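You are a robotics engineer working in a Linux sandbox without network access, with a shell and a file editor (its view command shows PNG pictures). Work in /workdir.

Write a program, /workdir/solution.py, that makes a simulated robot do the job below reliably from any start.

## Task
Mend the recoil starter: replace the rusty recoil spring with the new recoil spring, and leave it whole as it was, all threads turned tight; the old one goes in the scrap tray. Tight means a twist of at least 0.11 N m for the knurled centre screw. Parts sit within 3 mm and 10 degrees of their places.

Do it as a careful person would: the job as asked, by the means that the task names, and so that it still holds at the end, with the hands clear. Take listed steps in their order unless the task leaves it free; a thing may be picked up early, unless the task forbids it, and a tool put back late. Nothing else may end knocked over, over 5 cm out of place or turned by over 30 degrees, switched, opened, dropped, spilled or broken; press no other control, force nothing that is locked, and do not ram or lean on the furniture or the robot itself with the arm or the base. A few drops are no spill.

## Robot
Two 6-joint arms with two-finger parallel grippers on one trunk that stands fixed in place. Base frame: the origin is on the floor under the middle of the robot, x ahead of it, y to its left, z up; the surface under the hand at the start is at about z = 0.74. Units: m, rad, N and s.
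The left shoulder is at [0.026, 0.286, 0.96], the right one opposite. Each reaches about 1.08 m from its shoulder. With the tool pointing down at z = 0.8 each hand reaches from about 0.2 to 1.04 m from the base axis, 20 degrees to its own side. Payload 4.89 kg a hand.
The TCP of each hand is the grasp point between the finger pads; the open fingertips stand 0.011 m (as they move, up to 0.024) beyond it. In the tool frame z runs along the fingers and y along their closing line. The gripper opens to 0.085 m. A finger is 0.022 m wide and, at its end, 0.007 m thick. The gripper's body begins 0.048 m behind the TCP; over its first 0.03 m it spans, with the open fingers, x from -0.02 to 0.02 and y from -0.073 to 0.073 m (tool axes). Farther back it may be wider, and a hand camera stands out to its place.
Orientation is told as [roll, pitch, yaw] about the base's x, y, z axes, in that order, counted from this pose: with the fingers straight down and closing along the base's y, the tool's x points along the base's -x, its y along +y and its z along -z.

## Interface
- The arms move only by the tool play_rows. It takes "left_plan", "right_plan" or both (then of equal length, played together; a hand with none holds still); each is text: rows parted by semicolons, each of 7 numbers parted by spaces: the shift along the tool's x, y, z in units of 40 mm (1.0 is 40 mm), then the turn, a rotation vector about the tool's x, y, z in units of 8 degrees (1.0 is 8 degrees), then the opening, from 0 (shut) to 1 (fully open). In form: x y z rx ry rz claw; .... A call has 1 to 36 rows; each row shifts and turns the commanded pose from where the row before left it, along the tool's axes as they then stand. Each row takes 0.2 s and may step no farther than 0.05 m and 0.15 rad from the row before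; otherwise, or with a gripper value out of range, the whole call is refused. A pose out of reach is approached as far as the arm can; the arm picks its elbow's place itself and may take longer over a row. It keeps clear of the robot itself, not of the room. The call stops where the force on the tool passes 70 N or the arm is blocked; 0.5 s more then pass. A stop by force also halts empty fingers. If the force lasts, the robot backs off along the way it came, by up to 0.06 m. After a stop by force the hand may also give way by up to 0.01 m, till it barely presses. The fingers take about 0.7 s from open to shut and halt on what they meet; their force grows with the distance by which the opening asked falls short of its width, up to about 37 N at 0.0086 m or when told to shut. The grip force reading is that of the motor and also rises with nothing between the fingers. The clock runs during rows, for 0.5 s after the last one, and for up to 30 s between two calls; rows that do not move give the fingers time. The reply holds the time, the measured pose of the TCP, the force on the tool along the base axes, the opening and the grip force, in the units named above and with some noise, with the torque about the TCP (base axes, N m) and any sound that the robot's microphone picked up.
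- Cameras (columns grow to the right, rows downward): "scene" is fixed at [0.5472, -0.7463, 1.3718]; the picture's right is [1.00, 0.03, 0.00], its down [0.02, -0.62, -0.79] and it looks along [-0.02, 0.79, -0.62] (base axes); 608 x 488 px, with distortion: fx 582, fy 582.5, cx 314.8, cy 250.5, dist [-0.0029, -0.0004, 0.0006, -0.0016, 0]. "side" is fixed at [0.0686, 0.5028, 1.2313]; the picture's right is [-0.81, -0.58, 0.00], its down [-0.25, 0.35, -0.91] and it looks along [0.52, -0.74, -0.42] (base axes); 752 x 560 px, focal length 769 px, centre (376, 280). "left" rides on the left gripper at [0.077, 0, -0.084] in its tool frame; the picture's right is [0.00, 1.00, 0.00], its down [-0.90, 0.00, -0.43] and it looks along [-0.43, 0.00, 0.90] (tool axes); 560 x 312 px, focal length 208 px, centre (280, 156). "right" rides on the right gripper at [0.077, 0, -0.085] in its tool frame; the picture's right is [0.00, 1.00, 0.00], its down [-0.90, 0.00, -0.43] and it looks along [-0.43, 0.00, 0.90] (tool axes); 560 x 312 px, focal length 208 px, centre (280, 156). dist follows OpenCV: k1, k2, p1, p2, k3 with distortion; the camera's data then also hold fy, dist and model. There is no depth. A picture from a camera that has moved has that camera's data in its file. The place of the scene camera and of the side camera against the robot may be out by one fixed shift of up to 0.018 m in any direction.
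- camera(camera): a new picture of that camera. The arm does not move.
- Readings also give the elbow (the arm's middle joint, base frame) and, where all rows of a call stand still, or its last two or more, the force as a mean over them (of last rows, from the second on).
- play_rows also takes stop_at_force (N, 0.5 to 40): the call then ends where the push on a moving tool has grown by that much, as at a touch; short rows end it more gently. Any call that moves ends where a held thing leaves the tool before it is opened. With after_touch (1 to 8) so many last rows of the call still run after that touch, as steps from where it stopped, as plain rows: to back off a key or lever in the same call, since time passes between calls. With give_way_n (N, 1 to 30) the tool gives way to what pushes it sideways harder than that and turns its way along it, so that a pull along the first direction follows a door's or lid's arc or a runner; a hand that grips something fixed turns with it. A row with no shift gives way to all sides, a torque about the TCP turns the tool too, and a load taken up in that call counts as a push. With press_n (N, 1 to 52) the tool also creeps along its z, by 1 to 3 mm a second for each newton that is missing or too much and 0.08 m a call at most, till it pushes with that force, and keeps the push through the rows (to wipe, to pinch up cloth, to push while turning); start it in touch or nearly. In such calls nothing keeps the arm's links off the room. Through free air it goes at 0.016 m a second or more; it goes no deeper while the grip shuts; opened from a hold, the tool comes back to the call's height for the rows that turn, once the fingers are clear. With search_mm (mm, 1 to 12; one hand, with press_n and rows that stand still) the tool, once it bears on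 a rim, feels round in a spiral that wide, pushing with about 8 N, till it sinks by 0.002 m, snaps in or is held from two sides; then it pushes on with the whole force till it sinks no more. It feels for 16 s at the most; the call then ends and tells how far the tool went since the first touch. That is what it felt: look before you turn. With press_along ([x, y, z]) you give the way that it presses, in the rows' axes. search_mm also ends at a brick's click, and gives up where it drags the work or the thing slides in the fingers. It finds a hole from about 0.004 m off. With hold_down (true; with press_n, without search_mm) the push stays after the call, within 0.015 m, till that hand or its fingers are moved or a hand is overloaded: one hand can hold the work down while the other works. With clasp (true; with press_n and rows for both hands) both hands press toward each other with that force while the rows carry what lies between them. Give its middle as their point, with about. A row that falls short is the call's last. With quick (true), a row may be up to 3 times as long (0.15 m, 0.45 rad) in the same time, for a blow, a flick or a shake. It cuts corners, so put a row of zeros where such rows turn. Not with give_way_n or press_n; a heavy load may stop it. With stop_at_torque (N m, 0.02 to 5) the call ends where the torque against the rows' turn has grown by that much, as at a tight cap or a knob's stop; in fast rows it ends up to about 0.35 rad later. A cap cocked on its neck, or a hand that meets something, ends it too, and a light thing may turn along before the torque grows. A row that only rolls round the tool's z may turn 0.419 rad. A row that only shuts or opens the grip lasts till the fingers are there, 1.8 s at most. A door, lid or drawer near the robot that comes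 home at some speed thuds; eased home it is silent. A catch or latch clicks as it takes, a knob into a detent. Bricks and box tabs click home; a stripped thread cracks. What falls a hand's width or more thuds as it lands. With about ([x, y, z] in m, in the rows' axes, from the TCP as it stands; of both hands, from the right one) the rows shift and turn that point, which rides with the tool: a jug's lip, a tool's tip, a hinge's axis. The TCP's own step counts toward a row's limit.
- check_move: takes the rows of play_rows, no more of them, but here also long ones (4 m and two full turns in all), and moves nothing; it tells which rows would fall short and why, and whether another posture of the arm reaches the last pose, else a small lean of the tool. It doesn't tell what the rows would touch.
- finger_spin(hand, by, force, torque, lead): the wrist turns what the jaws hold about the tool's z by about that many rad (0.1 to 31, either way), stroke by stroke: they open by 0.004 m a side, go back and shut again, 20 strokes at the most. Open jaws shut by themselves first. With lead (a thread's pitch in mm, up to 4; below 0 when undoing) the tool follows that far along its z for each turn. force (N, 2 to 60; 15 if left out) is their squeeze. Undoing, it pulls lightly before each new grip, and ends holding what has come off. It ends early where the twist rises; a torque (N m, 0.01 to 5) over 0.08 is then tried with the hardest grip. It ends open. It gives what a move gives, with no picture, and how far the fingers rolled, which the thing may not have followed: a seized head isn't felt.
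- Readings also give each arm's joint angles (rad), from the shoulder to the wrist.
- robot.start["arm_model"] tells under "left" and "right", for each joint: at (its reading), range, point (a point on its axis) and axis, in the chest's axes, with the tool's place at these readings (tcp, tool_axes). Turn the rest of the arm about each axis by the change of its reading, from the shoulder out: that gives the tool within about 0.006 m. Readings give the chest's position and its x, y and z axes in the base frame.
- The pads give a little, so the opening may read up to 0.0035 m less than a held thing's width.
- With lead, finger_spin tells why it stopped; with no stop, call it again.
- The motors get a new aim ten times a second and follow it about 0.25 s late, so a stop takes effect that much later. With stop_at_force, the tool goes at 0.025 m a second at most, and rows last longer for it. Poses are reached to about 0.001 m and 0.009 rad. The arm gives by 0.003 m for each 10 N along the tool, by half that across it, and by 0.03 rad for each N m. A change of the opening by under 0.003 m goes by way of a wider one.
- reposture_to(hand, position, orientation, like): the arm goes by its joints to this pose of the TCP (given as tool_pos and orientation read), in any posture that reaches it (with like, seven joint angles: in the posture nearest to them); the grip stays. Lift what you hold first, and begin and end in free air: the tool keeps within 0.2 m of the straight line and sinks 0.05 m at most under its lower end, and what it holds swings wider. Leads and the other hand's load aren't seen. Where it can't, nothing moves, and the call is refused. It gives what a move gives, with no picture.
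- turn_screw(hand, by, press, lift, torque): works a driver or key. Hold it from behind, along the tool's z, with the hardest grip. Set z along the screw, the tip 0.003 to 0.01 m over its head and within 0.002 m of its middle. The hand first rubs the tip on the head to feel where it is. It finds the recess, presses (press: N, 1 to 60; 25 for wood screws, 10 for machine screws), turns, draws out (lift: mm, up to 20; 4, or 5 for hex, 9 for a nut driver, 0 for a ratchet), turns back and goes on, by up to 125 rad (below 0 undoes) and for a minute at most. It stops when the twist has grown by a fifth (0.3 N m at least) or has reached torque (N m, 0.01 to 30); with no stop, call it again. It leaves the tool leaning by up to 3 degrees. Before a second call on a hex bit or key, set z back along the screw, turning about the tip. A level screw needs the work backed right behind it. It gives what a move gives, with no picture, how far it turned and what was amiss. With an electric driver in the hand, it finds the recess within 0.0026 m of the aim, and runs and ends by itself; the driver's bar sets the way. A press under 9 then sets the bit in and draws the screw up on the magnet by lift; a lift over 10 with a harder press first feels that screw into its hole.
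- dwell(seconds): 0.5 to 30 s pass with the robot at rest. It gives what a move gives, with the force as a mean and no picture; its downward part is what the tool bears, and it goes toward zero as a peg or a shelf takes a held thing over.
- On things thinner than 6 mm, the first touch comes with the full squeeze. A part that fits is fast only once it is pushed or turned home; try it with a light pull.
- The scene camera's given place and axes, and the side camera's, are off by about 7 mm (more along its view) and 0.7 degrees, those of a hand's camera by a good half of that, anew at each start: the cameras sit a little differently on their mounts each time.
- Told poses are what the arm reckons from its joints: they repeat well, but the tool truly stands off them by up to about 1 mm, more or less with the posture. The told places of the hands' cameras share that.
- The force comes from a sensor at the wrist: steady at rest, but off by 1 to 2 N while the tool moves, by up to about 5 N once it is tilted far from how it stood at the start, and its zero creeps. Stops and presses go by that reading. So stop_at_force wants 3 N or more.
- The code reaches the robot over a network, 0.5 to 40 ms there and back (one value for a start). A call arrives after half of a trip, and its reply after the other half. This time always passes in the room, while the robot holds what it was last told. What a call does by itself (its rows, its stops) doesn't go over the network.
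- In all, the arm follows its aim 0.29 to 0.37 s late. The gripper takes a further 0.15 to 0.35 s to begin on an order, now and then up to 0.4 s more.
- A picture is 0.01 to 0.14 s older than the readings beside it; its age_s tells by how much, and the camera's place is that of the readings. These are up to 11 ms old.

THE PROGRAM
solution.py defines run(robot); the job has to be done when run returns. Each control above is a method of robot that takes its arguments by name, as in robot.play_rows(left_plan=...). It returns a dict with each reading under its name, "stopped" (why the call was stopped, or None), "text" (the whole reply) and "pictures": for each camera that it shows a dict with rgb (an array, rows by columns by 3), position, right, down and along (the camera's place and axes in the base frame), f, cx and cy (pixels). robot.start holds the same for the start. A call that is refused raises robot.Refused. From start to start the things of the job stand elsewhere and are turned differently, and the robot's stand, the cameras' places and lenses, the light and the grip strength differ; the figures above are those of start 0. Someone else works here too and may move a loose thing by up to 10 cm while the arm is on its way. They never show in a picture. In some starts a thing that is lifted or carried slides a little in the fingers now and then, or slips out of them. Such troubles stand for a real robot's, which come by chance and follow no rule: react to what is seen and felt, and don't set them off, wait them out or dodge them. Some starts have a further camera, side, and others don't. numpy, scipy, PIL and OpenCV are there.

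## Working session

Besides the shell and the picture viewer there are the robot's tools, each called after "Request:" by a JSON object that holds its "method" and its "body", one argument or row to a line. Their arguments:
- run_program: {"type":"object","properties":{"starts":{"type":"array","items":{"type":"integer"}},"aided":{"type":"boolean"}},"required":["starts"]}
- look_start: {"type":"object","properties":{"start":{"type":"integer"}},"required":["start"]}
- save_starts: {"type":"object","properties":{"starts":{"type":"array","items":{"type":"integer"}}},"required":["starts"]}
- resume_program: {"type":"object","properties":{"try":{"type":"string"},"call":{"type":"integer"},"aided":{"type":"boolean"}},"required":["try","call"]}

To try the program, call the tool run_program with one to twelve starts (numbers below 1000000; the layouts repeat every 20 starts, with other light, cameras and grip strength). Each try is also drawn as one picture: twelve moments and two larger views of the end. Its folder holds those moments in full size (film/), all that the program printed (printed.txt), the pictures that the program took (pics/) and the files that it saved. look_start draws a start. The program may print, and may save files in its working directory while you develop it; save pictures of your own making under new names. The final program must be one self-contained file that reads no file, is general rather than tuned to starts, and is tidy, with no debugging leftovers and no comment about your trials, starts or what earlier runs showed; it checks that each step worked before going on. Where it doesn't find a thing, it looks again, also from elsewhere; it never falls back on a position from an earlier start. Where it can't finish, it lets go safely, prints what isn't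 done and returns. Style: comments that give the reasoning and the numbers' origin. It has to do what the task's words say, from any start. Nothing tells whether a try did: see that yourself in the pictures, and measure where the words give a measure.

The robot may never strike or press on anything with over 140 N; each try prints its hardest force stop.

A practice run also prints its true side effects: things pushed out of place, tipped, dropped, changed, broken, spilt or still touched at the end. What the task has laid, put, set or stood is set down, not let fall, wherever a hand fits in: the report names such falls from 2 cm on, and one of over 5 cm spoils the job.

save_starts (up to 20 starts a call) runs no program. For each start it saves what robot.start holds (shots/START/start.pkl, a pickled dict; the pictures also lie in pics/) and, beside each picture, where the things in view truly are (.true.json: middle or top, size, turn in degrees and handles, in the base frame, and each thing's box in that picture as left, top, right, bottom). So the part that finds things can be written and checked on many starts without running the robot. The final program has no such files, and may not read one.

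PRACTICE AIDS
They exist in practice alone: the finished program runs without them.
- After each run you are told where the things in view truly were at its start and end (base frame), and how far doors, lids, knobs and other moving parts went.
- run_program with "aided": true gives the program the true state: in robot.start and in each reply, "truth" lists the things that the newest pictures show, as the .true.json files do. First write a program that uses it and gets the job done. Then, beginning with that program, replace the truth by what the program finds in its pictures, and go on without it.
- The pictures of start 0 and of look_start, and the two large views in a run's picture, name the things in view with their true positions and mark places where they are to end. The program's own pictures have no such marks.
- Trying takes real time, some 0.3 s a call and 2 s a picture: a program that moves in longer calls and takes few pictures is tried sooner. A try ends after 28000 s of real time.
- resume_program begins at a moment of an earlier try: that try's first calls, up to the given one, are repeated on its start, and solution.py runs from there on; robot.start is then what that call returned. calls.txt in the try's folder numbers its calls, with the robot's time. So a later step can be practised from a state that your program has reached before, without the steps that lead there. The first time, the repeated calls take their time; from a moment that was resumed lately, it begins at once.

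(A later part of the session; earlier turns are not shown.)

View /workdir/m.png

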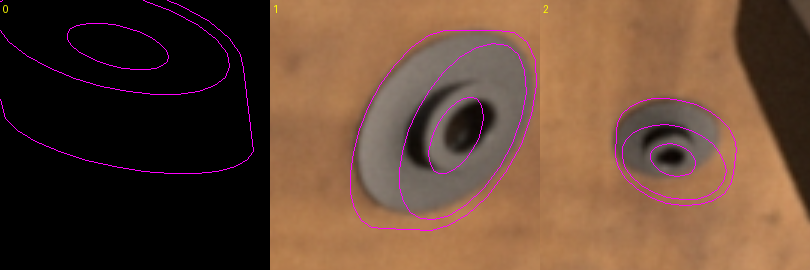

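```bash
cd /workdir; wc -l main.py; sed -n 1,420p main.py
```

```text
1411 main.py
"""Mend a recoil starter: swap its rusty recoil spring for the new one.

Everything in the starter is stacked on one upright post: spring, rope reel (with the
pawls and the friction coil riding on it), cam plate, knurled screw. One arm takes the
stack apart and builds it again, guided by its own hand camera and by touch.

Units are m, rad and N. The sizes and heights of the parts were measured on the starter
itself, by fitting their outlines in pictures from several sides. A part's place is the
middle of its underside (for the screw: of its head).
"""
import math
from collections import namedtuple

import cv2
import numpy as np
from scipy.optimize import minimize

BENCH_Z = 0.74
PLATE_Z = 0.7475        # the starter's green base plate
PLATE_HALF = 0.082
POST_TOP = 0.821
SOCKET_TOP = 0.762      # the socket of the wooden screw stand
TRAY_FLOOR = 0.7435
TRAY_HALF = (0.075, 0.06)
THREAD = 0.006          # how far the screw rises before it comes off
PITCH_MM = 1.0
RISE_PER_RAD = PITCH_MM / 1000 / (2 * math.pi)
SHANK = 0.012

LOW_Z = 0.88            # fingertips pass 12 mm over the loosened screw
HIGH_Z = 1.12           # the hand passes over the leaflet, whose top is at 1.005
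REACH = 0.88            # from the arm's first axis, tool down; the arm is straight at 0.92
TOUCH = 5               # well over the force sensor's 1 to 2 N of error in motion
TIGHT = 0.2             # N m: the 0.11 asked for, plus the thread's drag and the sensor's noise

LEAN_IN_CLUTTER = math.radians(35)  # the gripper's body still clears the starter's housing
LEAN_IN_LANE = math.radians(65)     # the gripper's body still clears the bench, with the camera on top
LEAN_BACK = math.radians(30)        # the other way round it is the camera that has to clear the bench
LEAN_TO_TOPPLE = math.radians(45)   # as before, but a disc on its edge holds the camera higher

DOWN = np.diag([-1.0, 1.0, -1.0])   # the tool's axes at orientation [0, 0, 0]
UP = np.array([0.0, 0.0, 1.0])

# The hand camera's nominal seat in the tool frame; calibrate() finds the true one.
CAMERA_PLACE = np.array([0.077, 0.0, -0.0845])
CAMERA_AXES = np.array([[0, 1, 0], [-0.9022, 0, -0.4314], [-0.4314, 0, 0.9022]])


class Setback(Exception):
    """A step went wrong in a way that a fresh attempt can mend."""


class GiveUp(Exception):
    """The job cannot be finished."""


# ---------------------------------------------------------------- geometry

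def turn(vector):
    return cv2.Rodrigues(np.array(vector, float))[0]


def turn_vector(matrix):
    return cv2.Rodrigues(matrix)[0].ravel()


def about_z(angle):
    return turn(angle * UP)


def aslant(heading, angle):
    """The axes of an upright thing that has been tipped by angle toward heading."""
    return about_z(heading) @ turn([0, angle, 0])


def point(xy, z):
    return np.array([xy[0], xy[1], z], float)


def apart(a, b):
    """Distance seen from above."""
    return math.hypot(a[0] - b[0], a[1] - b[1])


def wrap(angle, period=2 * math.pi):
    return (angle + period / 2) % period - period / 2


def axes_of(pose):
    """A pose is x, y, z, the tilts about the base's x and y, and the yaw."""
    return turn([pose[3], pose[4], 0]) @ about_z(pose[5])


def slant_of(axes):
    """Toward where, and how far, a thing with these axes is tipped."""
    x, y, z = axes[:, 2]
    return math.atan2(y, x), math.atan2(math.hypot(x, y), z)


def pose_of(place, axes):
    heading, angle = slant_of(axes)
    tilt = angle * about_z(heading)[:, 1]
    rest = turn(tilt).T @ axes
    return np.array([*place, *tilt[:2], math.atan2(rest[1, 0], rest[0, 0])])


def tip_reach(width):
    """How far the fingertips stand beyond the TCP: they swing on links 57 mm long."""
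    sine = width / 0.1143 - 0.094
    return 0.011 + 0.05715 * (math.sqrt(1 - sine ** 2) - 0.759)


# ---------------------------------------------------------------- what things look like

# Each picture is scaled so that the bench has this colour, which takes out exposure and cast.
WOOD = np.array([170.0, 135.0, 103.0])

# Tests on r = log(red / green), y = log(green / blue) and v = log(green / the bench's green).
# The limits lie midway between the values measured on each thing and on its surroundings.
COLOURS = {
    "wood": lambda r, y, v: (abs(r - 0.23) < 0.07) & (abs(y - 0.28) < 0.11) & (abs(v) < 0.6),
    "not wood": lambda r, y, v: ~COLOURS["wood"](r, y, v),
    "dark": lambda r, y, v: (v < 0.1) & ~COLOURS["yellow"](r, y, v),
    "pine": lambda r, y, v: (abs(r - 0.135) < 0.07) & (abs(y - 0.32) < 0.07) & (v > -0.1),
    "green": lambda r, y, v: (r < -0.04) & (y > 0.04),
    "red": lambda r, y, v: (r > 0.33) & (y < 0.17),
    "rust": lambda r, y, v: (r > 0.33) & (abs(y - 0.31) < 0.16),
    "blue": lambda r, y, v: r + y < -0.15,
    "yellow": lambda r, y, v: (y - 0.6 * r > 0.33) & (r > 0),
    "cream": lambda r, y, v: (abs(r) < 0.12) & (y < 0.25) & (v > 0.2) | COLOURS["burnt out"](r, y, v),
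    "burnt out": lambda r, y, v: (abs(r) < 0.22) & (y < 0.2) & (v > 0.35),
    "grey": lambda r, y, v: (abs(r) < 0.11) & (abs(y) < 0.11) & (v < 0.3),
    "steel": lambda r, y, v: (abs(r) < 0.13) & (abs(y + 0.035) < 0.105),
    "shiny": lambda r, y, v: (r > -0.13) & (r < 0.26) & (abs(y) < 0.15),    # mirrors the red housing or the bench
}


def tones(rgb):
    red, green, blue = np.moveaxis(np.log(np.maximum(rgb, 1)), -1, 0)
    return red - green, green - blue, green - math.log(WOOD[1])


def bench_colour(rgb):
    """The commonest shade of brown in a picture. A warm cast turns the floor and the fingers
    brownish too, but the bench is always warmer by 0.45, and so its pixels count six times as much."""
    r, y, _ = tones(rgb)
    brown = abs(r - y + 0.05) < 0.16    # which leaves out red, rust and yellow
    warmth = (r + y)[brown]
    counts, bins = np.histogram(warmth, 100, (0, 1), weights=np.exp(4 * warmth))
    peak = bins[np.convolve(counts, np.hanning(11), "same").argmax()]
    return np.median(rgb[brown][abs(warmth - peak) < 0.14], axis=0)


# Points of an outline in the thing's own frame, with their outward directions. The colour
# weights give more inside than outside. Where a wall of the same colour faces the camera,
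# the edge that shows is the wall's foot, lower by depth.
Outline = namedtuple("Outline", "points outward weights depth")

# A part's body is a stack of these, which is how it is known when it does not lie level.
Cylinder = namedtuple("Cylinder", "colour radius bottom top")


def edge(points, outward, weights, depth):
    return Outline(points, outward, np.tile(weights, (len(points), 1)), np.full(len(points), depth))


def circle(radius, z, weights, depth=0.0, count=48, centre=(0, 0)):
    angles = np.linspace(0, 2 * math.pi, count, endpoint=False)
    outward = np.c_[np.cos(angles), np.sin(angles), np.zeros(count)]
    return edge(point(centre, z) + radius * outward, outward, weights, depth)


def rectangle(half_x, half_y, z, weights, depth=0.0, straight=0.9):
    along, one = np.linspace(-straight, straight, 20), np.ones(20)
    points = np.c_[half_x * np.r_[one, -one, along, along], half_y * np.r_[along, along, one, -one], np.full(80, z)]
    return edge(points, np.repeat([[1, 0, 0], [-1, 0, 0], [0, 1, 0], [0, -1, 0]], 20, 0), weights, depth)


class Thing:
    """rings: (colour, inner radius, outer radius, share) as seen from above at the height face.
    At least that share of the ring has the colour; a share below zero asks for other colours.
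    period: the turn after which the outline repeats, or 0 for a round one."""

    def __init__(self, name, face, rings, edges, period=0.0, support=0.6):
        self.name, self.face, self.rings, self.period, self.support = name, face, rings, period, support
        self.outline = Outline(*map(np.concatenate, zip(*edges)))


class Part(Thing):
    """A part of the stack. seat: its height in the starter. width: its size where it is gripped.
    grip: the height of the TCP over it then, with the fingertips 2 mm or more clear of what is below.
    body: its cylinders, from the bottom up."""

    def __init__(self, name, seat, width, grip, body, **looks):
        super().__init__(name, **looks)
        self.seat, self.width, self.grip = seat, width, grip
        self.opening = width + 0.014
        self.body = [Cylinder(*cylinder) for cylinder in body]
        self.widest = max(self.body, key=lambda cylinder: cylinder.radius)
        self.handle = min(self.body, key=lambda cylinder: abs(2 * cylinder.radius - width))
        self.radius, self.middle = self.widest.radius, (self.widest.bottom + self.widest.top) / 2
        self.square = 0.003 / self.radius   # a tilt that moves its rim by under 3 mm does not show in its outline
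        self.rims = np.array([[circle(radius, z, (0, 0, 0), count=24).points for z in heights]
                              for _, radius, *heights in body]).reshape(len(body), -1, 3)

    def rims_at(self, pose):
        """Points round both ends of each cylinder."""
        return pose[:3] + self.rims @ axes_of(pose).T

    def hang(self, pose):
        """How far its lowest point is under its place."""
        return pose[2] - self.rims_at(pose)[..., 2].min()


STARTER = Thing(
    "starter", 0.035, period=math.pi / 2, support=0.45,
    rings=[("cream", 0.034, 0.046, 0.4), ("red", 0.052, 0.072, 0.15), ("green", 0.072, 0.085, 0.4)],
    edges=[rectangle(PLATE_HALF, PLATE_HALF, PLATE_Z - BENCH_Z, (-1, 1, 0), 0.005),
           circle(0.062, 0.042, (1, -1, 0), 0.034),                     # the housing's rim
           circle(0.0523, 0.041, (0, 1, 0)),                            # the reel
           circle(0.027, 0.071, (-2, 0, 1), 0.002, count=32)])          # the cam plate
STAND = Thing(
    "screw stand", 0.0085, period=math.pi / 2,
    rings=[("pine", 0.013, 0.026, 0.5), ("pine", 0.045, 0.055, -0.6)],
    edges=[rectangle(0.03, 0.03, 0.0085, (0, 1, 0)), circle(0.0034, SOCKET_TOP - BENCH_Z, (-1, 0, 0), count=12)]
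    + [circle(0.0033, 0.01, (-1, 0, 0), count=10, centre=(x, y)) for x in (-0.023, 0.023) for y in (-0.023, 0.023)])
TRAY = Thing(
    "scrap tray", 0.02, period=math.pi,
    rings=[("grey", 0.03, 0.055, 0.7), ("grey", 0.105, 0.115, -0.55)],
    edges=[rectangle(*TRAY_HALF, 0.028, (-1, 0, 1), 0.022, straight=0.75)])
NEW_SPRING = Part(
    "new spring", seat=0.754, width=0.052, grip=0.0255, face=0.013,
    body=[("shiny", 0.026, 0, 0.013), ("blue", 0.023, 0.013, 0.013), ("shiny", 0.01, 0.013, 0.013)],
    rings=[("blue", 0.012, 0.021, 0.5), ("blue", 0.03, 0.04, -0.8)],
    edges=[circle(0.0234, 0.0133, (-1, 0, 0.3)), circle(0.0094, 0.0133, (1, 0, -0.3), count=24)])
OLD_SPRING = Part(
    "rusty spring", seat=0.754, width=0.052, grip=0.0255, face=0.011, support=0.15,
    body=[("rust", 0.026, 0, 0.013)],
    rings=[("rust", 0.012, 0.025, 0.5), ("rust", 0.033, 0.04, -0.7)],
    edges=[circle(0.0262, 0.0125, (0.6, 0.6, -1.8), 0.012), circle(0.019, 0.0125, (-1, 0, 0), count=24)])
REEL = Part(
    "rope reel", seat=0.767, width=0.056, grip=0.039, face=0.014,
    body=[("cream", 0.052, 0, 0.014), ("cream", 0.028, 0.014, 0.026)],
    rings=[("cream", 0.036, 0.049, 0.6), ("yellow", 0.0, 0.035, 0.06), ("cream", 0.058, 0.068, -0.6)],
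    edges=[circle(0.0523, 0.014, (0, 0.5, 0.5), count=72)])
COIL = Part(
    "friction coil", seat=0.793, width=0.02, grip=0.0325, face=0.014,
    body=[("not wood", 0.01, 0, 0.016)],
    rings=[("not wood", 0.0, 0.01, 0.5), ("wood", 0.02, 0.027, 0.6)],
    edges=[circle(0.0098, 0.0153, (0, 0, 1), count=24), circle(0.0076, 0.0153, (0, 0, -1), count=24)])
CAM_PLATE = Part(
    "cam plate", seat=0.809, width=0.026, grip=0.029, face=0.003, support=0.5,
    body=[("steel", 0.027, 0, 0.0026), ("steel", 0.013, 0.0026, 0.012)],
    rings=[("steel", 0.013, 0.024, 0.7), ("grey", 0.032, 0.04, -0.6)],
    edges=[circle(0.0268, 0.0026, (-1.6, 0, 1), 0.0016)])
SCREW = Part(
    "centre screw", seat=0.822, width=0.024, grip=0.0255, face=0.01, support=0.45,
    body=[("shiny", 0.003, -SHANK, 0), ("yellow", 0.012, 0, 0.014)],
    rings=[("yellow", 0.0, 0.01, 0.6), ("yellow", 0.02, 0.027, -0.75)],
    edges=[circle(0.0114, 0.0137, (0.5, 0.3, -1.3), 0.0134)])


# ---------------------------------------------------------------- seeing

class View:
    """A picture from the hand camera. The camera is placed from the tool's own reading,
    so that what is seen and where the hand goes share one frame. mount is the turn and
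    the shift of the camera off its nominal seat."""

    def __init__(self, picture, tcp, axes, width, mount):
        rgb = cv2.GaussianBlur(picture["rgb"].astype(np.float32), (0, 0), 0.6) + 4
        self.rgb = (rgb * WOOD / bench_colour(rgb)).astype(np.float32)
        self.origin, self.frame = tcp + axes @ CAMERA_PLACE, CAMERA_AXES @ axes.T
        self.focal, self.middle = picture["f"], np.array([picture["cx"], picture["cy"]]) - 0.5
        self.mount = mount
        self.clear = self.past_fingers(tcp, axes, width)
        # A flat face that mirrors a lamp shows no colour. Glints under 5 pixels wide are just bare steel.
        burnt = np.uint8(picture["rgb"][..., :2].min(-1) > 245)
        self.glare = cv2.dilate(cv2.erode(burnt, np.ones((5, 5))), np.ones((9, 9)))
        shades = tones(self.rgb)
        self.has = {colour: cv2.morphologyEx(np.uint8(test(*shades)), cv2.MORPH_CLOSE, np.ones((5, 5))) > 0
                    for colour, test in COLOURS.items()}    # with the holes that glare leaves filled in

    def pixels(self, points, mount=None):
        mount = self.mount if mount is None else mount
        ahead = ((points - self.origin) @ self.frame.T - mount[3:]) @ turn(mount[:3])
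        return ahead[..., :2] / np.maximum(ahead[..., 2:], 1e-3) * self.focal + self.middle

    def past_fingers(self, tcp, axes, width):
        """The mask of the pixels that the gripper leaves free."""
        clear = np.zeros(self.rgb.shape[:2], np.uint8)
        clear[3:-25, 3:-3] = 1
        tip = tip_reach(width)
        finger = np.array([[0.013, -0.001, tip + 0.002], [0.013, 0.01, tip + 0.002], [0.015, 0.014, tip - 0.035],
                           [0.019, 0.04, tip - 0.045], [0.021, 0.065, -0.06], [0.02, -0.003, -0.06],
                           [-0.013, -0.002, tip - 0.04], [-0.013, -0.001, tip]]) + [0, width / 2, 0]
        for side in (-1, 1):
            corners = self.pixels(tcp + (finger * [1, side, 1]) @ axes.T)
            cv2.fillPoly(clear, [np.round(corners).astype(np.int32)], 0)
        return clear

    def hide(self, part, pose):
        """Leave out what a held part covers."""
        hull = cv2.convexHull(np.round(self.pixels(part.rims_at(pose).reshape(-1, 3))).astype(np.int32))
        cv2.fillConvexPoly(self.clear, hull, 0)
        cv2.polylines(self.clear, [hull], True, 0, 12)      # and 3 mm round it

    @staticmethod
    def sample(image, at):
        at = at.astype(np.float32)
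        return cv2.remap(image, at[..., 0], at[..., 1], cv2.INTER_LINEAR)

    def edges(self, at, normals, weights, reach):
        """Look across an outline for the steepest fall of its colour, to a part of a pixel."""
        steps = np.arange(-reach - 1, reach + 1.01, 0.25)
        profile = (self.sample(self.rgb, at[:, None] + normals[:, None] * steps[:, None]) * weights[:, None]).sum(-1)
        fall, steps = profile[:, :-6] - profile[:, 6:], steps[3:-3]
        best, most = fall.argmax(1), fall.max(1)
        share = np.clip(fall - 0.7 * most[:, None], 0, None) * (abs(steps - steps[best, None]) < 1.6)
        found = at + normals * ((share * steps).sum(1) / np.maximum(share.sum(1), 1e-9))[:, None]
        seen = self.sample(self.clear, found[None])[0] > 0
        return found, seen, seen & (most > 6) & (best > 0) & (best < len(steps) - 1)

    def snap(self, at, normals, weights, reach):
        """Shift a whole outline to where it matches the picture best."""
        shifts = np.mgrid[-reach:reach + 1:2, -reach:reach + 1:2].reshape(2, -1).T
        tried = at + shifts[:, None]
        fall = self.sample(self.rgb, tried - 2 * normals) - self.sample(self.rgb, tried + 2 * normals)
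        match = np.tanh((fall * weights).sum(-1) / 40) * self.sample(self.clear, tried)
        return tried[match.sum(1).argmax()]


class Plan:
    """A view redrawn as seen from straight above, true to scale at the height z."""

    def __init__(self, view, centre, half, z, cell=0.002):
        steps = np.arange(-half, half + cell / 2, cell)
        self.cell = cell
        self.xy = np.stack(np.meshgrid(centre[0] + steps, centre[1] + steps, indexing="ij"), -1)
        at = view.pixels(np.dstack([self.xy, np.full(self.xy.shape[:2], z)]))
        self.seen, self.glare = view.sample(view.clear, at) > 0, view.sample(view.glare, at) > 0
        self.tones = tones(view.sample(view.rgb, at))

    def has(self, colour):
        return COLOURS[colour](*self.tones) & self.seen

    def distance(self, xy):
        return np.linalg.norm(self.xy - np.asarray(xy)[:2], axis=-1)

    def matches(self, rings, count=3):
        """The places that show this pattern of coloured rings, the best first."""
        score = np.ones(self.seen.shape)
        for colour, inner, outer, share in rings:
            steps = np.arange(-round(outer / self.cell), round(outer / self.cell) + 1) * self.cell
            radius = np.hypot(steps, steps[:, None])
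            ring = ((radius >= inner) & (radius <= outer)).astype(np.float32)
            wanted = self.has(colour) if share > 0 else self.seen & ~self.has(colour)
            hit, seen = (cv2.filter2D(mask.astype(np.float32), -1, ring / ring.sum(), borderType=cv2.BORDER_CONSTANT)
                         for mask in (wanted, self.seen))
            found = hit / np.maximum(seen, 0.55)
            score *= found * (found >= abs(share))
        for _ in range(count):
            if not score.any():
                return
            xy = self.xy.reshape(-1, 2)[score.argmax()]
            yield xy
            score[self.distance(xy) < 0.025] = 0


def outline_in(view, outline, pose):
    """The outline's points, outward and along directions, in the base frame."""
    axes = axes_of(pose)
    points, outward = pose[:3] + outline.points @ axes.T, outline.outward @ axes.T
    facing = np.clip(((view.origin - points) * outward).sum(1) / 0.002, 0, 1)
    return points - np.outer(facing * outline.depth, axes[:, 2]), outward, np.cross(axes[:, 2], outward)


def fit(views, thing, guess, spread, reaches=(5, 3, 2), snap=0, calibrate=False):
    """Move a thing's pose until its outline lies on the edges in the views.

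    spread tells how far each number of the guess may be out; 0 holds it. With calibrate the
    camera's mount is fitted too (it is off by some 5 mm and 0.01 rad) and stored in the views.
    Gives the pose and its support: the share of the outline in sight that is within a pixel of an edge.
    """
    outline, mount = thing.outline, views[0].mount
    guess, state = np.r_[guess, np.zeros(6)], np.r_[guess, mount]
    spread = np.r_[spread, np.repeat([0.01, 0.005], 3) * calibrate]
    free = spread > 0

    def misses(state):
        return np.concatenate([
            ((view.pixels(outline_in(view, outline, state)[0], state[6:]) - found) * normals).sum(1)[good]
            for view, (normals, found, _, good) in zip(views, marks)])

    for index, reach in enumerate(reaches):
        marks = []
        for view in views:
            points, outward, along = outline_in(view, outline, state)
            at, out, on = (view.pixels(points + 1e-4 * way, state[6:]) for way in (0, outward, along))
            normals = (on - at)[:, ::-1] * [1, -1]
            normals *= (np.sign(((out - at) * normals).sum(1)) / (np.linalg.norm(normals, axis=1) + 1e-12))[:, None]
            if snap and index == 0:
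                at = view.snap(at, normals, outline.weights, snap)
            marks.append((normals, *view.edges(at, normals, outline.weights, reach)))
        # A Gauss-Newton step, in units of the spread; far-off edges lose their say (Cauchy weights).
        left = misses(state)
        slope = np.array([misses(state + step / 100) - left for step in np.diag(spread)[free]]).T * 100
        pull = (guess - state)[free] / spread[free]
        change = np.zeros(len(pull))
        for scale in [10 * reach] + 7 * [max(0.4, reach / 5)]:
            weighted = slope.T / (scale ** 2 + (left + slope @ change) ** 2)
            change = np.linalg.solve(weighted @ slope + np.eye(len(pull)), pull - weighted @ left)
        state[free] += change * spread[free]
    mount[:] = state[6:]
    in_sight = max(sum(seen.sum() for _, _, seen, _ in marks), 0.4 * len(outline.points) * len(views))
    return state[:6], (abs(misses(state)) < 1).sum() / in_sight


def detect(view, thing, near, within, z=BENCH_Z):
    """The pose of a thing that rests level at the height z, at most so far from near; or None."""
```

```bash
cd /workdir; sed -n 420,900p main.py
```

```text
    """The pose of a thing that rests level at the height z, at most so far from near; or None."""
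    plan = Plan(view, near, within + thing.rings[-1][2] + 0.006, z + thing.face)
    yaws = np.arange(0, thing.period, math.pi / 12) if thing.period else [0.0]
    # The rings place a thing with corners only to about 20 mm, so its fit starts from all round.
    asides = [(0, 0), (0.015, 0), (-0.015, 0), (0, 0.015), (0, -0.015)] if thing.period else [(0, 0)]
    spread = [0.01, 0.01, 0, 0, 0, 0.2 * bool(thing.period)]
    # From high up a part is 20 pixels across and glare eats its edges; the close look settles it.
    needed = thing.support / 2 if isinstance(thing, Part) and view.origin[2] > HIGH_Z else thing.support
    for xy in plan.matches(thing.rings):
        pose, support = max((fit([view], thing, [*(xy + aside), z, 0, 0, yaw], spread, snap=8)
                             for aside in asides for yaw in yaws), key=lambda result: result[1])
        if support >= needed and apart(pose, near) <= within:
            return pose
    return None


def likeness(views, part, pose):
    """How well a part drawn at pose matches the views, from 0 to 1: the share of the drawing that has
    its colours, times the share of a 4 pixel margin round it that does not have its main colour."""
    rims, axis = part.rims_at(pose), axes_of(pose)[:, 2]
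    counts, area = np.zeros(4), 1.0
    for view in views:
        at = view.pixels(rims)
        corner, end = np.clip([at.min((0, 1)) - 6, at.max((0, 1)) + 7], 0, view.clear.shape[::-1]).astype(int)
        window = np.s_[corner[1]:end[1], corner[0]:end[0]]
        clear = view.clear[window] > 0
        if not clear.any():
            continue
        hulls = [cv2.convexHull((16 * (points - corner)).astype(np.int32)) for points in at]
        area += max(map(cv2.contourArea, hulls)) / 16 ** 2
        drawn = np.zeros(clear.shape, np.uint8)
        from_above = (view.origin - pose[:3]) @ axis > part.body[-1].bottom
        for index in range(len(hulls))[::1 if from_above else -1]:      # the nearest last
            cv2.fillConvexPoly(drawn, hulls[index], index + 1, shift=4)
        right = np.choose(drawn, [False] + [view.has[cylinder.colour][window] for cylinder in part.body])
        told = right | (drawn > 0) & (view.glare[window] == 0)
        margin = (cv2.dilate(drawn, np.ones((9, 9))) > 0) & (drawn == 0)
        counts += [np.count_nonzero(mask & clear)
                   for mask in (right, told, margin & ~view.has[part.widest.colour][window], margin)]
    # What glare or the fingers hide is left out, as long as that is less than a third.
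    return counts[0] / max(counts[1], area / 1.5) * counts[2] / max(counts[3], 1)


def lumps(views, part, near, within, ruled_out):
    """The places in space where two or more views agree on a lump of about the part's size and colours."""
    colours = {cylinder.colour for cylinder in part.body if cylinder.radius > part.radius / 2}
    heights, scores = BENCH_Z + np.arange(0.006, 0.09, 0.01), []
    for z in heights:
        plans = [Plan(view, near, within, z) for view in views]
        agree = np.array([np.any([plan.has(colour) for colour in colours], 0) for plan in plans])
        differ = ~agree & [plan.seen & ~plan.glare for plan in plans]
        solid = ((agree.sum(0) > 1) & ~differ.any(0)).astype(np.float32)
        inner, outer = (cv2.GaussianBlur(solid, (0, 0), size * part.radius / plans[0].cell) for size in (0.6, 1.2))
        scores.append(inner - outer)
    scores = np.array(scores)
    for place in ruled_out:
        scores[:, plans[0].distance(place) < 0.04] = 0
    for _ in range(6):
        level, *cell = np.unravel_index(scores.argmax(), scores.shape)
        if scores.max() < 0.05:
            return
        place = point(plans[0].xy[tuple(cell)], heights[level])
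        yield place
        scores[:, plans[0].distance(place) < 1.5 * part.radius] = 0


def fallen_pose(views, part, near, within, ruled_out=()):
    """The pose of a part that may lie any way up, but at none of the places ruled out; and its likeness."""

    def posed(middle, axes, change=np.zeros(5)):
        axes = axes @ turn([*change[3:], 0])
        pose = pose_of(middle + change[:3] - part.middle * axes[:, 2], axes)
        pose[2] = max(pose[2], BENCH_Z + part.hang(pose))
        return pose

    def cost(pose):
        # Things rest low rather than hover, so height costs a little.
        barred = any(apart(pose, place) < 0.025 for place in ruled_out)
        return 3 * (pose[2] - part.hang(pose)) - (0 if barred else likeness(views, part, pose))

    def refined(pose):
        axes = axes_of(pose)
        middle = pose[:3] + part.middle * axes[:, 2]
        steps = np.vstack([np.zeros(5), np.diag(3 * [part.radius / 4] + 2 * [0.3])])
        best = minimize(lambda change: cost(posed(middle, axes, change)), steps[0],
                        method="Nelder-Mead", options={"initial_simplex": steps, "maxfev": 120})
        return posed(middle, axes, best.x)

    eighths = np.arange(8) * math.pi / 4
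    tilts = eighths[:2] / 2 if part is REEL else eighths[:5]    # a reel that has gone right over is past saving
    ways = [aslant(heading, tilt) for tilt in tilts for heading in eighths[:8 if 0 < tilt < 3 else 1]]
    poses = [posed(middle, axes) for middle in lumps(views, part, near, within, ruled_out) for axes in ways]
    if not poses:
        return None, 0.0
    for keep in (16, 5, 2):
        poses = [refined(pose) for pose in sorted(poses, key=cost)[:keep]]
    pose = min(poses, key=cost)
    return pose, likeness(views, part, pose)


def pawl_yaw(view, reel):
    """The direction of the line through the two yellow pawls, whose tops are 0.038 over the reel's underside."""
    plan = Plan(view, reel, 0.034, reel[2] + 0.038, cell=0.0005)
    spots = plan.xy[plan.has("yellow")]
    if len(spots) < 400:    # a third of one pawl
        raise Setback("the pawls are not to be seen on the reel")
    (xx, xy), (_, yy) = np.cov(spots.T)
    return math.atan2(2 * xy, xx - yy) / 2


def riders(view, reel):
    """Whether both pawls, 0.018 from its middle, are on a reel that is off the post; and whether the coil is."""
    plan = Plan(view, reel, 0.025, reel[2] + 0.04, cell=0.001)
    across, along = np.moveaxis((plan.xy - reel[:2]) @ about_z(reel[5])[:2, :2], -1, 0)
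    pawls = [plan.has("yellow")[(abs(across - side) < 0.004) & (abs(along) < 0.012)].mean() for side in (-0.018, 0.018)]
    # Sighted from the side, the coil's dark mouth covers 0.4 or more of this spot; the bare hub leaves 0.15 dark.
    plan = Plan(view, reel, 0.006, reel[2] + 0.044, cell=0.0005)
    return min(pawls) > 0.35, plan.has("dark")[plan.distance(reel) < 0.006].mean() > 0.27


def coil_pose(views, rough):
    """The coil is about as long as it is wide, so its outline does not tell how it lies. Standing, it
    shows a bright ring; on its side it shows its turns as stripes, 3.2 mm apart along its axis."""
    middle = rough[:3] + COIL.middle * axes_of(rough)[:, 2]
    standing = detect(views[1], COIL, middle, 0.01)
    if standing is not None:
        return standing
    plans = [Plan(view, middle, 0.014, BENCH_Z + 0.018, cell=0.0005) for view in views]

    def stripes(axes):
        wave = np.exp(2j * math.pi * (plans[0].xy @ axes[:2, 2]) / 0.0032 - (plans[0].distance(middle) / 0.007) ** 2)
        return sum(abs((wave * plan.tones[2]).sum()) for plan in plans)

    axes = max((aslant(heading, math.pi / 2) for heading in np.arange(0, math.pi, 0.05)), key=stripes)
    return pose_of(point(middle, BENCH_Z + COIL.radius) - COIL.middle * axes[:, 2], axes)


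def cam_pose(views, rough):
    """A cam plate that stands on its hub has the outline of one that hovers upright.
    It is known by its rim, which is then level and as high over the bench as the hub is long."""
    disc, hub = CAM_PLATE.body
    z = BENCH_Z + hub.top - disc.top
    rim, support = fit(views, CAM_PLATE, [*rough[:2], z, 0, 0, 0], [0.01, 0.01, 0.01, 0.2, 0.2, 0], snap=8)
    on_its_hub = support > 0.6 and abs(rim[2] - z) < 0.0012 and slant_of(axes_of(rim))[1] < 0.07
    return pose_of(point(rim, BENCH_Z + hub.top), aslant(0, math.pi)) if on_its_hub else rough


def shank_shows(view, screw):
    """Whether a screw that seems upright stands on its head. Its shank then covers over 0.3 of the face."""
    middle = screw[:3] + SCREW.middle * axes_of(screw)[:, 2]
    plan = Plan(view, middle, 0.008, middle[2] + SCREW.middle, cell=0.0005)
    return (plan.seen & ~plan.has("yellow") & ~plan.glare)[plan.distance(middle) < 0.008].mean() > 0.16


def screw_pose(views, rough):
    """The head has the same outline either way up, so the shank has to tell."""
    axes = axes_of(rough)
    if slant_of(axes)[1] > 0.7 or sum(shank_shows(view, rough) for view in views) < 2:
        return rough
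    return pose_of(rough[:3] + SCREW.middle * (axes[:, 2] + UP), aslant(0, math.pi))


# Parts whose rough pose, from fallen_pose, needs a second test.
SECOND_TESTS = {COIL: coil_pose, CAM_PLATE: cam_pose, SCREW: screw_pose}


def roomy_yaw(view, part, pose):
    """The yaw of the hand at which both open fingers come down over bare bench."""
    plan = Plan(view, pose, 0.07, BENCH_Z)
    offset, bare = plan.xy - pose[:2], plan.has("wood")

    def room(yaw):
        across, along = np.moveaxis(abs(offset @ about_z(yaw)[:2, :2]), -1, 0)
        under = (across < 0.016) & (along > part.radius + 0.005) & (along < part.radius + 0.032) & plan.seen
        return bare[under].mean() - 0.05 * abs(yaw) if under.any() else 0

    return max(np.radians(np.arange(-90, 91, 15)), key=room)


def fallen_grip(part, pose, axes, later_up):
    """Where the TCP goes to take a fallen part with the tool's axes so, and how wide the part is there.
    later_up is the direction that will point up when the part is put down."""
    rims = part.rims_at(pose)
    from_its_top = axes_of(pose)[:, 2] @ axes[:, 2] < -0.8
    held = rims[part.body.index(part.handle if from_its_top else part.widest)]
    across = (held if from_its_top else rims.reshape(-1, 3)) @ axes[:, 1]
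    width = np.ptp(across)
    tip = held.mean(0) + 0.006 * axes[:, 2]     # the pads reach past its middle
    tip += axes[:, 1] * (across.min() + width / 2 - tip @ axes[:, 1])
    # The corners of the open fingertips stay 2.5 mm over what the part rests on, now and later.
    # The screw will rest by its head, and under a hub lies the disc that it stands on.
    resting = held if from_its_top or part is SCREW else rims
    for up, bottom in ((later_up, (resting @ later_up).min()), (UP, rims[..., 2].min())):
        corner = tip @ up - abs(up @ axes[:, :2]) @ [0.011, width / 2 + 0.014]
        tip += up * max(0, bottom + 0.0025 - corner)
    return tip - tip_reach(width) * axes[:, 2], width


# ---------------------------------------------------------------- moving

class Arm:
    def __init__(self, robot, hand):
        self.robot, self.hand, self.reading = robot, hand, robot.start
        model = robot.start["arm_model"][hand]
        self.base = np.add(robot.start["chest position"], model["point"][0])[:2]
        self.wrist_sign = np.sign(np.dot(model["axis"][-1], model["tool_axes"][2]))
        self.side = np.sign(self.base[1])
        self.claw = 1.0
        self.mount = np.zeros(6)
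        self.aim = self.tcp, self.axes      # the commanded pose, from which rows count

    def read(self, name):
        return np.array(self.reading[f"{self.hand}_{name}"])

    @property
    def tcp(self):
        return self.read("tool_pos")

    @property
    def axes(self):
        roll, pitch, yaw = self.read("orientation")
        return about_z(yaw) @ turn([0, pitch, 0]) @ turn([roll, 0, 0]) @ DOWN

    @property
    def width(self):
        return float(self.read("grip_width"))

    @property
    def clearance(self):
        """How high over the bench the lowest corner of the fingertips is."""
        upward = self.axes[2]
        corner = tip_reach(self.width) * upward[2] - abs(upward[:2]) @ [0.011, self.width / 2 + 0.007]
        return self.tcp[2] + corner - BENCH_Z

    def bearing(self, xy):
        return math.atan2(xy[1] - self.base[1], xy[0] - self.base[0])

    def within(self, xy, reach):
        """xy, drawn in toward the arm's base if it lies farther out than reach."""
        return self.base + (np.asarray(xy)[:2] - self.base) * min(1, reach / apart(xy, self.base))

    def plan(self, rows):
        return {f"{self.hand}_plan": ";".join(" ".join(f"{v:.5f}" for v in [*row, self.claw]) for row in rows)}

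    def play(self, rows, **options):
        """Gives why the rows were stopped, or None."""
        for first in range(0, len(rows), 36):
            self.reading = self.robot.play_rows(**self.plan(rows[first:first + 36]), **options)
            if self.reading["stopped"]:
                self.aim = self.tcp, self.axes
                break
        return self.reading["stopped"]

    def rows_to(self, tcp, axes, step):
        start, facing = self.aim
        change = facing.T @ axes
        roll = math.atan2(change[1, 0] - change[0, 1], change[0, 0] + change[1, 1])
        swing = turn_vector(change @ about_z(-roll))
        # Roll the way round that does not cross the wrist's stop, which lies near half a turn.
        wrist = self.read("joint angles")[-1]
        roll = self.wrist_sign * (np.clip(wrap(wrist + self.wrist_sign * roll), -3, 3) - wrist)
        count = max(1, math.ceil(max(np.linalg.norm(tcp - start) / step, (abs(roll) + np.linalg.norm(swing)) / 0.14)))
        stages = [facing @ turn(swing * k / count) @ about_z(roll * k / count) for k in range(count + 1)]
        return [[*(a.T @ (tcp - start) / count / 0.04), *(turn_vector(a.T @ b) / math.radians(8))]
                for a, b in zip(stages, stages[1:])]

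    def move(self, tcp, axes=None, step=0.03, guard=None):
        """Go in a straight line and come to rest. guard ends the move at a touch of that force."""
        axes = self.aim[1] if axes is None else axes
        options = {"stop_at_force": guard} if guard else {}
        stopped = self.play(self.rows_to(tcp, axes, 0.005 if guard else step) + 2 * [6 * [0]], **options)
        if not stopped:
            # The joints hunt by half a millimetre about their aim, so a reading counts only by half.
            trust = 0.5 if np.linalg.norm(self.tcp - tcp) < 0.0015 else 1.0
            self.aim = tcp + trust * (self.tcp - tcp), axes @ turn(trust * turn_vector(axes.T @ self.axes))
        elif not guard:
            raise Setback(stopped)
        return stopped

    def move_to_height(self, z, **options):
        return self.move(point(self.aim[0], z), **options)

    def settle(self, tcp, axes):
        """A short move that has to end well within the 1 mm of play that the parts have."""
        for _ in range(3):
            if self.move(tcp, axes, guard=TOUCH):
                raise Setback("something is in the way")
            if apart(self.tcp, tcp) < 0.0004:
                break

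    def travel(self, tcp, axes):
        """Up first and down last, so that the crossing is at the greater height."""
        if tcp[2] > self.tcp[2] + 0.002:
            self.move_to_height(tcp[2])
        self.move(point(tcp, max(tcp[2], self.aim[0][2])), axes)
        if tcp[2] < self.tcp[2] - 0.002:
            self.move(tcp, axes)

    def reaches(self, tcp, axes):
        return "every row is in reach" in self.robot.check_move(**self.plan(self.rows_to(tcp, axes, 0.15)))["text"]

    def grip(self, width):
        self.claw = min(1.0, width / 0.085)
        self.play([6 * [0]])

    def feel_for_hole(self):
        self.play(4 * [6 * [0]], press_n=8, search_mm=3.5, press_along=(-UP @ self.axes).tolist())
        self.aim = self.tcp, self.axes

    def spin(self, angle, force, torque):
        """Turn the screw between the fingers, following its thread. Gives how far the fingers rolled."""
        self.reading = self.robot.finger_spin(hand=self.hand, by=angle, force=force, torque=torque,
                                              lead=math.copysign(PITCH_MM, angle))
        self.aim = self.tcp, self.axes
        self.claw = 0.0 if self.read("finger_force") > 5 else self.width / 0.085
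        return abs(self.reading.get("fingers rolled", 0.0))

    def look(self):
        picture = self.robot.camera(camera=self.hand)["pictures"][self.hand]
        return View(picture, self.tcp, self.axes, self.width, self.mount)

    def looks(self):
        """The view from here and, if another is asked for, one with the camera swung 60 mm to the side."""
        yield self.look()
        tcp, axes = self.aim
        self.move(tcp, axes @ about_z(0.8), guard=TOUCH)
        view = self.look()
        self.move(tcp, axes, guard=TOUCH)
        yield view


# ---------------------------------------------------------------- the job

# A part in the fingers: its place and its axes in the tool frame, and the opening that it fills.
Grip = namedtuple("Grip", "part place axes width")


class Job:
    def __init__(self, robot):
        self.arm, self.idle = Arm(robot, "left"), Arm(robot, "right")
        self.post = self.stand = self.tray = None
        self.seen = {}          # part -> where it was last seen or left
        self.spots = {}         # part -> its spot on the bench
        self.bench = None       # cells of the bench, and how much bare room lies round each
        self.held = None
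        self.reel_yaw = None    # how the reel was turned in the starter
        self.coil_rides = True  # whether the coil goes along on the reel
        self.jolted = False     # whether moving the reel has met with a setback
        self.raised = 0.0       # how far the screw stands off its seat, reckoned from the turns

    def steps(self):
        return [
            ("find the starter, the screw stand, the tray and the new spring", self.survey),
            ("undo the centre screw", self.unscrew),
            ("put the screw in its stand", lambda: self.shift(SCREW, self.into_stand)),
            ("take the cam plate off", lambda: self.shift(CAM_PLATE, self.onto_bench)),
            ("take the reel off", lambda: self.shift(REEL, self.onto_bench)),
            ("put the rusty spring in the scrap tray", lambda: self.shift(OLD_SPRING, self.into_tray)),
            ("fit the new spring", lambda: self.shift(NEW_SPRING, self.onto_post)),
            ("put the reel back", lambda: self.shift(REEL, self.onto_post)),
            ("see that the friction coil is on the post", self.coil_home),
            ("put the cam plate back", lambda: self.shift(CAM_PLATE, self.onto_post)),
            ("put the screw back and turn it tight", self.screw_home),
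        ]

    # ------------------------------------------------------------ finding things

    def hover(self, xy, yaw=0.0):
        self.arm.travel(point(self.arm.within(xy, REACH), LOW_Z), about_z(yaw) @ DOWN)

    def look_down(self, xy, yaw=0.0):
        self.hover(xy, yaw)
        return self.arm.look()

    def look_round(self, xy, z):
        """Three views from one place of the hand, with the camera on three sides of it."""
        views = []
        for yaw in (-math.pi / 2, 0, math.pi / 2):
            self.arm.travel(point(self.arm.within(xy, REACH), z), about_z(yaw) @ DOWN)
            views.append(self.arm.look())
        return views

    def vantages(self, near):
        """Spots of the bench, first near and then elsewhere, each with the place from which to look at it."""
        arm = self.arm
        arm.grip(0.085)
        for ahead, aside in [(0, 0), (-0.2, 0), (-0.2, -0.3), (-0.2, 0.3), (0, -0.3), (0, 0.3), (0.2, 0), (0.2, -0.3)]:
            spot = np.add(near[:2], [ahead, aside * arm.side])
            # Keep 0.3 m off the idle hand and short of the wall behind the bench; the lens is wide enough.
            yield spot, arm.within([max(spot[0], 0.3), arm.side * max(arm.side * spot[1], -0.25)], 0.76)

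    def views_from_high(self, near):
        for spot, xy in self.vantages(near):
            yaw = self.arm.bearing(spot) if apart(xy, spot) > 0.1 else 0
            self.arm.travel(point(xy, HIGH_Z), about_z(yaw) @ DOWN)
            yield self.arm.look(), spot

    def seek(self, thing, near):
        for view, spot in self.views_from_high(near):
            pose = detect(view, thing, spot, 0.4)
            if pose is not None:
                return pose
        raise Setback(f"the {thing.name} is nowhere to be seen")

    def rests(self, part, near):
        """Where a part may stand upright: about which spot, how far from it, and at what height."""
        rests = [(self.post, 0.006, part.seat + THREAD * (part is SCREW))]
        if part is OLD_SPRING:
            rests.append((self.tray, 0.05, TRAY_FLOOR))
        return rests + [(self.stand, 0.006, SOCKET_TOP) if part is SCREW else (near, 0.2, BENCH_Z)]

    def sight(self, part, rests):
        """The pose of an upright part under the hand, or None, and the view. One picture has no depth, so each
        thing that the part may rest on is tried. Glare may hide it from one side, so the hand also turns."""
        for view in self.arm.looks():
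            for rest in rests:
                pose = detect(view, part, *rest)
                if pose is not None and not (part is SCREW and shank_shows(view, pose)):
                    return pose, view
        return None, view

    def locate(self, part):
        """An upright part's pose and the view that shows it, with the hand over it."""
        for _ in range(3):
            near = self.seen[part]
            self.hover(near)
            pose, view = self.sight(part, self.rests(part, near))
            if pose is None:
                break
            self.seen[part] = pose
            if apart(pose, near) < 0.02:
                return pose, view
        raise Setback(f"the {part.name} does not stand where it was")

    def beyond(self, xy):
        """How far xy lies past the post, toward the tall leaflet."""
        return (np.asarray(xy)[..., :2] - self.post) @ self.post / np.linalg.norm(self.post)

    def may_lie(self, part, pose):
        """Whether a find is worth following: no pawl, in reach and no picture on the leaflet."""
        if part is SCREW and apart(pose, self.post) < 0.03 and pose[2] < CAM_PLATE.seat:
            return False
        xy, room = self.bench
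        off_leaflet = self.beyond(pose) < 0.12 or room.flat[np.linalg.norm(xy - pose[:2], axis=-1).argmin()] > 0.02
        return apart(pose, self.tray) < 0.1 or (apart(pose, self.arm.base) < REACH + 0.03 and off_leaflet)

    def look_alikes(self, part):
        """Where the parts lie that may be taken for this one: the spring's back is a steel disc like the cam plate."""
        return [self.seen[other] for other in {NEW_SPRING: [CAM_PLATE], COIL: [SCREW]}.get(part, [])]

    def leads(self, part):
        """Where to look closely for a lost part: where it was, then whatever looks like it from high up."""
        near, ruled_out = self.seen[part], self.look_alikes(part)
        yield near
        for _, xy in self.vantages(near):
            views = self.look_round(xy, HIGH_Z)
            for _ in range(3):
                pose, alike = fallen_pose(views, part, xy, 0.35, ruled_out)
                if alike < 0.35:
                    break
                ruled_out.append(pose)
                if self.may_lie(part, pose):
                    yield pose

    def hunt(self, part):
        """The pose of a part that may lie any way up, seen from three sides, and one of the views."""
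        self.arm.grip(0.085)
        for near in self.leads(part):
            for _ in range(4):
                xy = near[:2] - max(0, self.beyond(near) - 0.08) * self.post / np.linalg.norm(self.post)
                views = self.look_round(xy, LOW_Z)
                pose, alike = fallen_pose(views, part, near, 0.15, self.look_alikes(part))
                if alike < 0.35 or not self.may_lie(part, pose):
                    break
                if apart(pose, near) < 0.03:
                    # A part scores over 0.6 and the corner of a larger thing up to 0.5. For the coil, which has no
                    # colour of its own, the figures are 0.72 and 0.65; nothing larger shares the screw's yellow.
                    if alike < {COIL: 0.68, SCREW: 0.45}.get(part, 0.55):
                        break
                    if part in SECOND_TESTS:
                        pose = SECOND_TESTS[part](views, pose)
```

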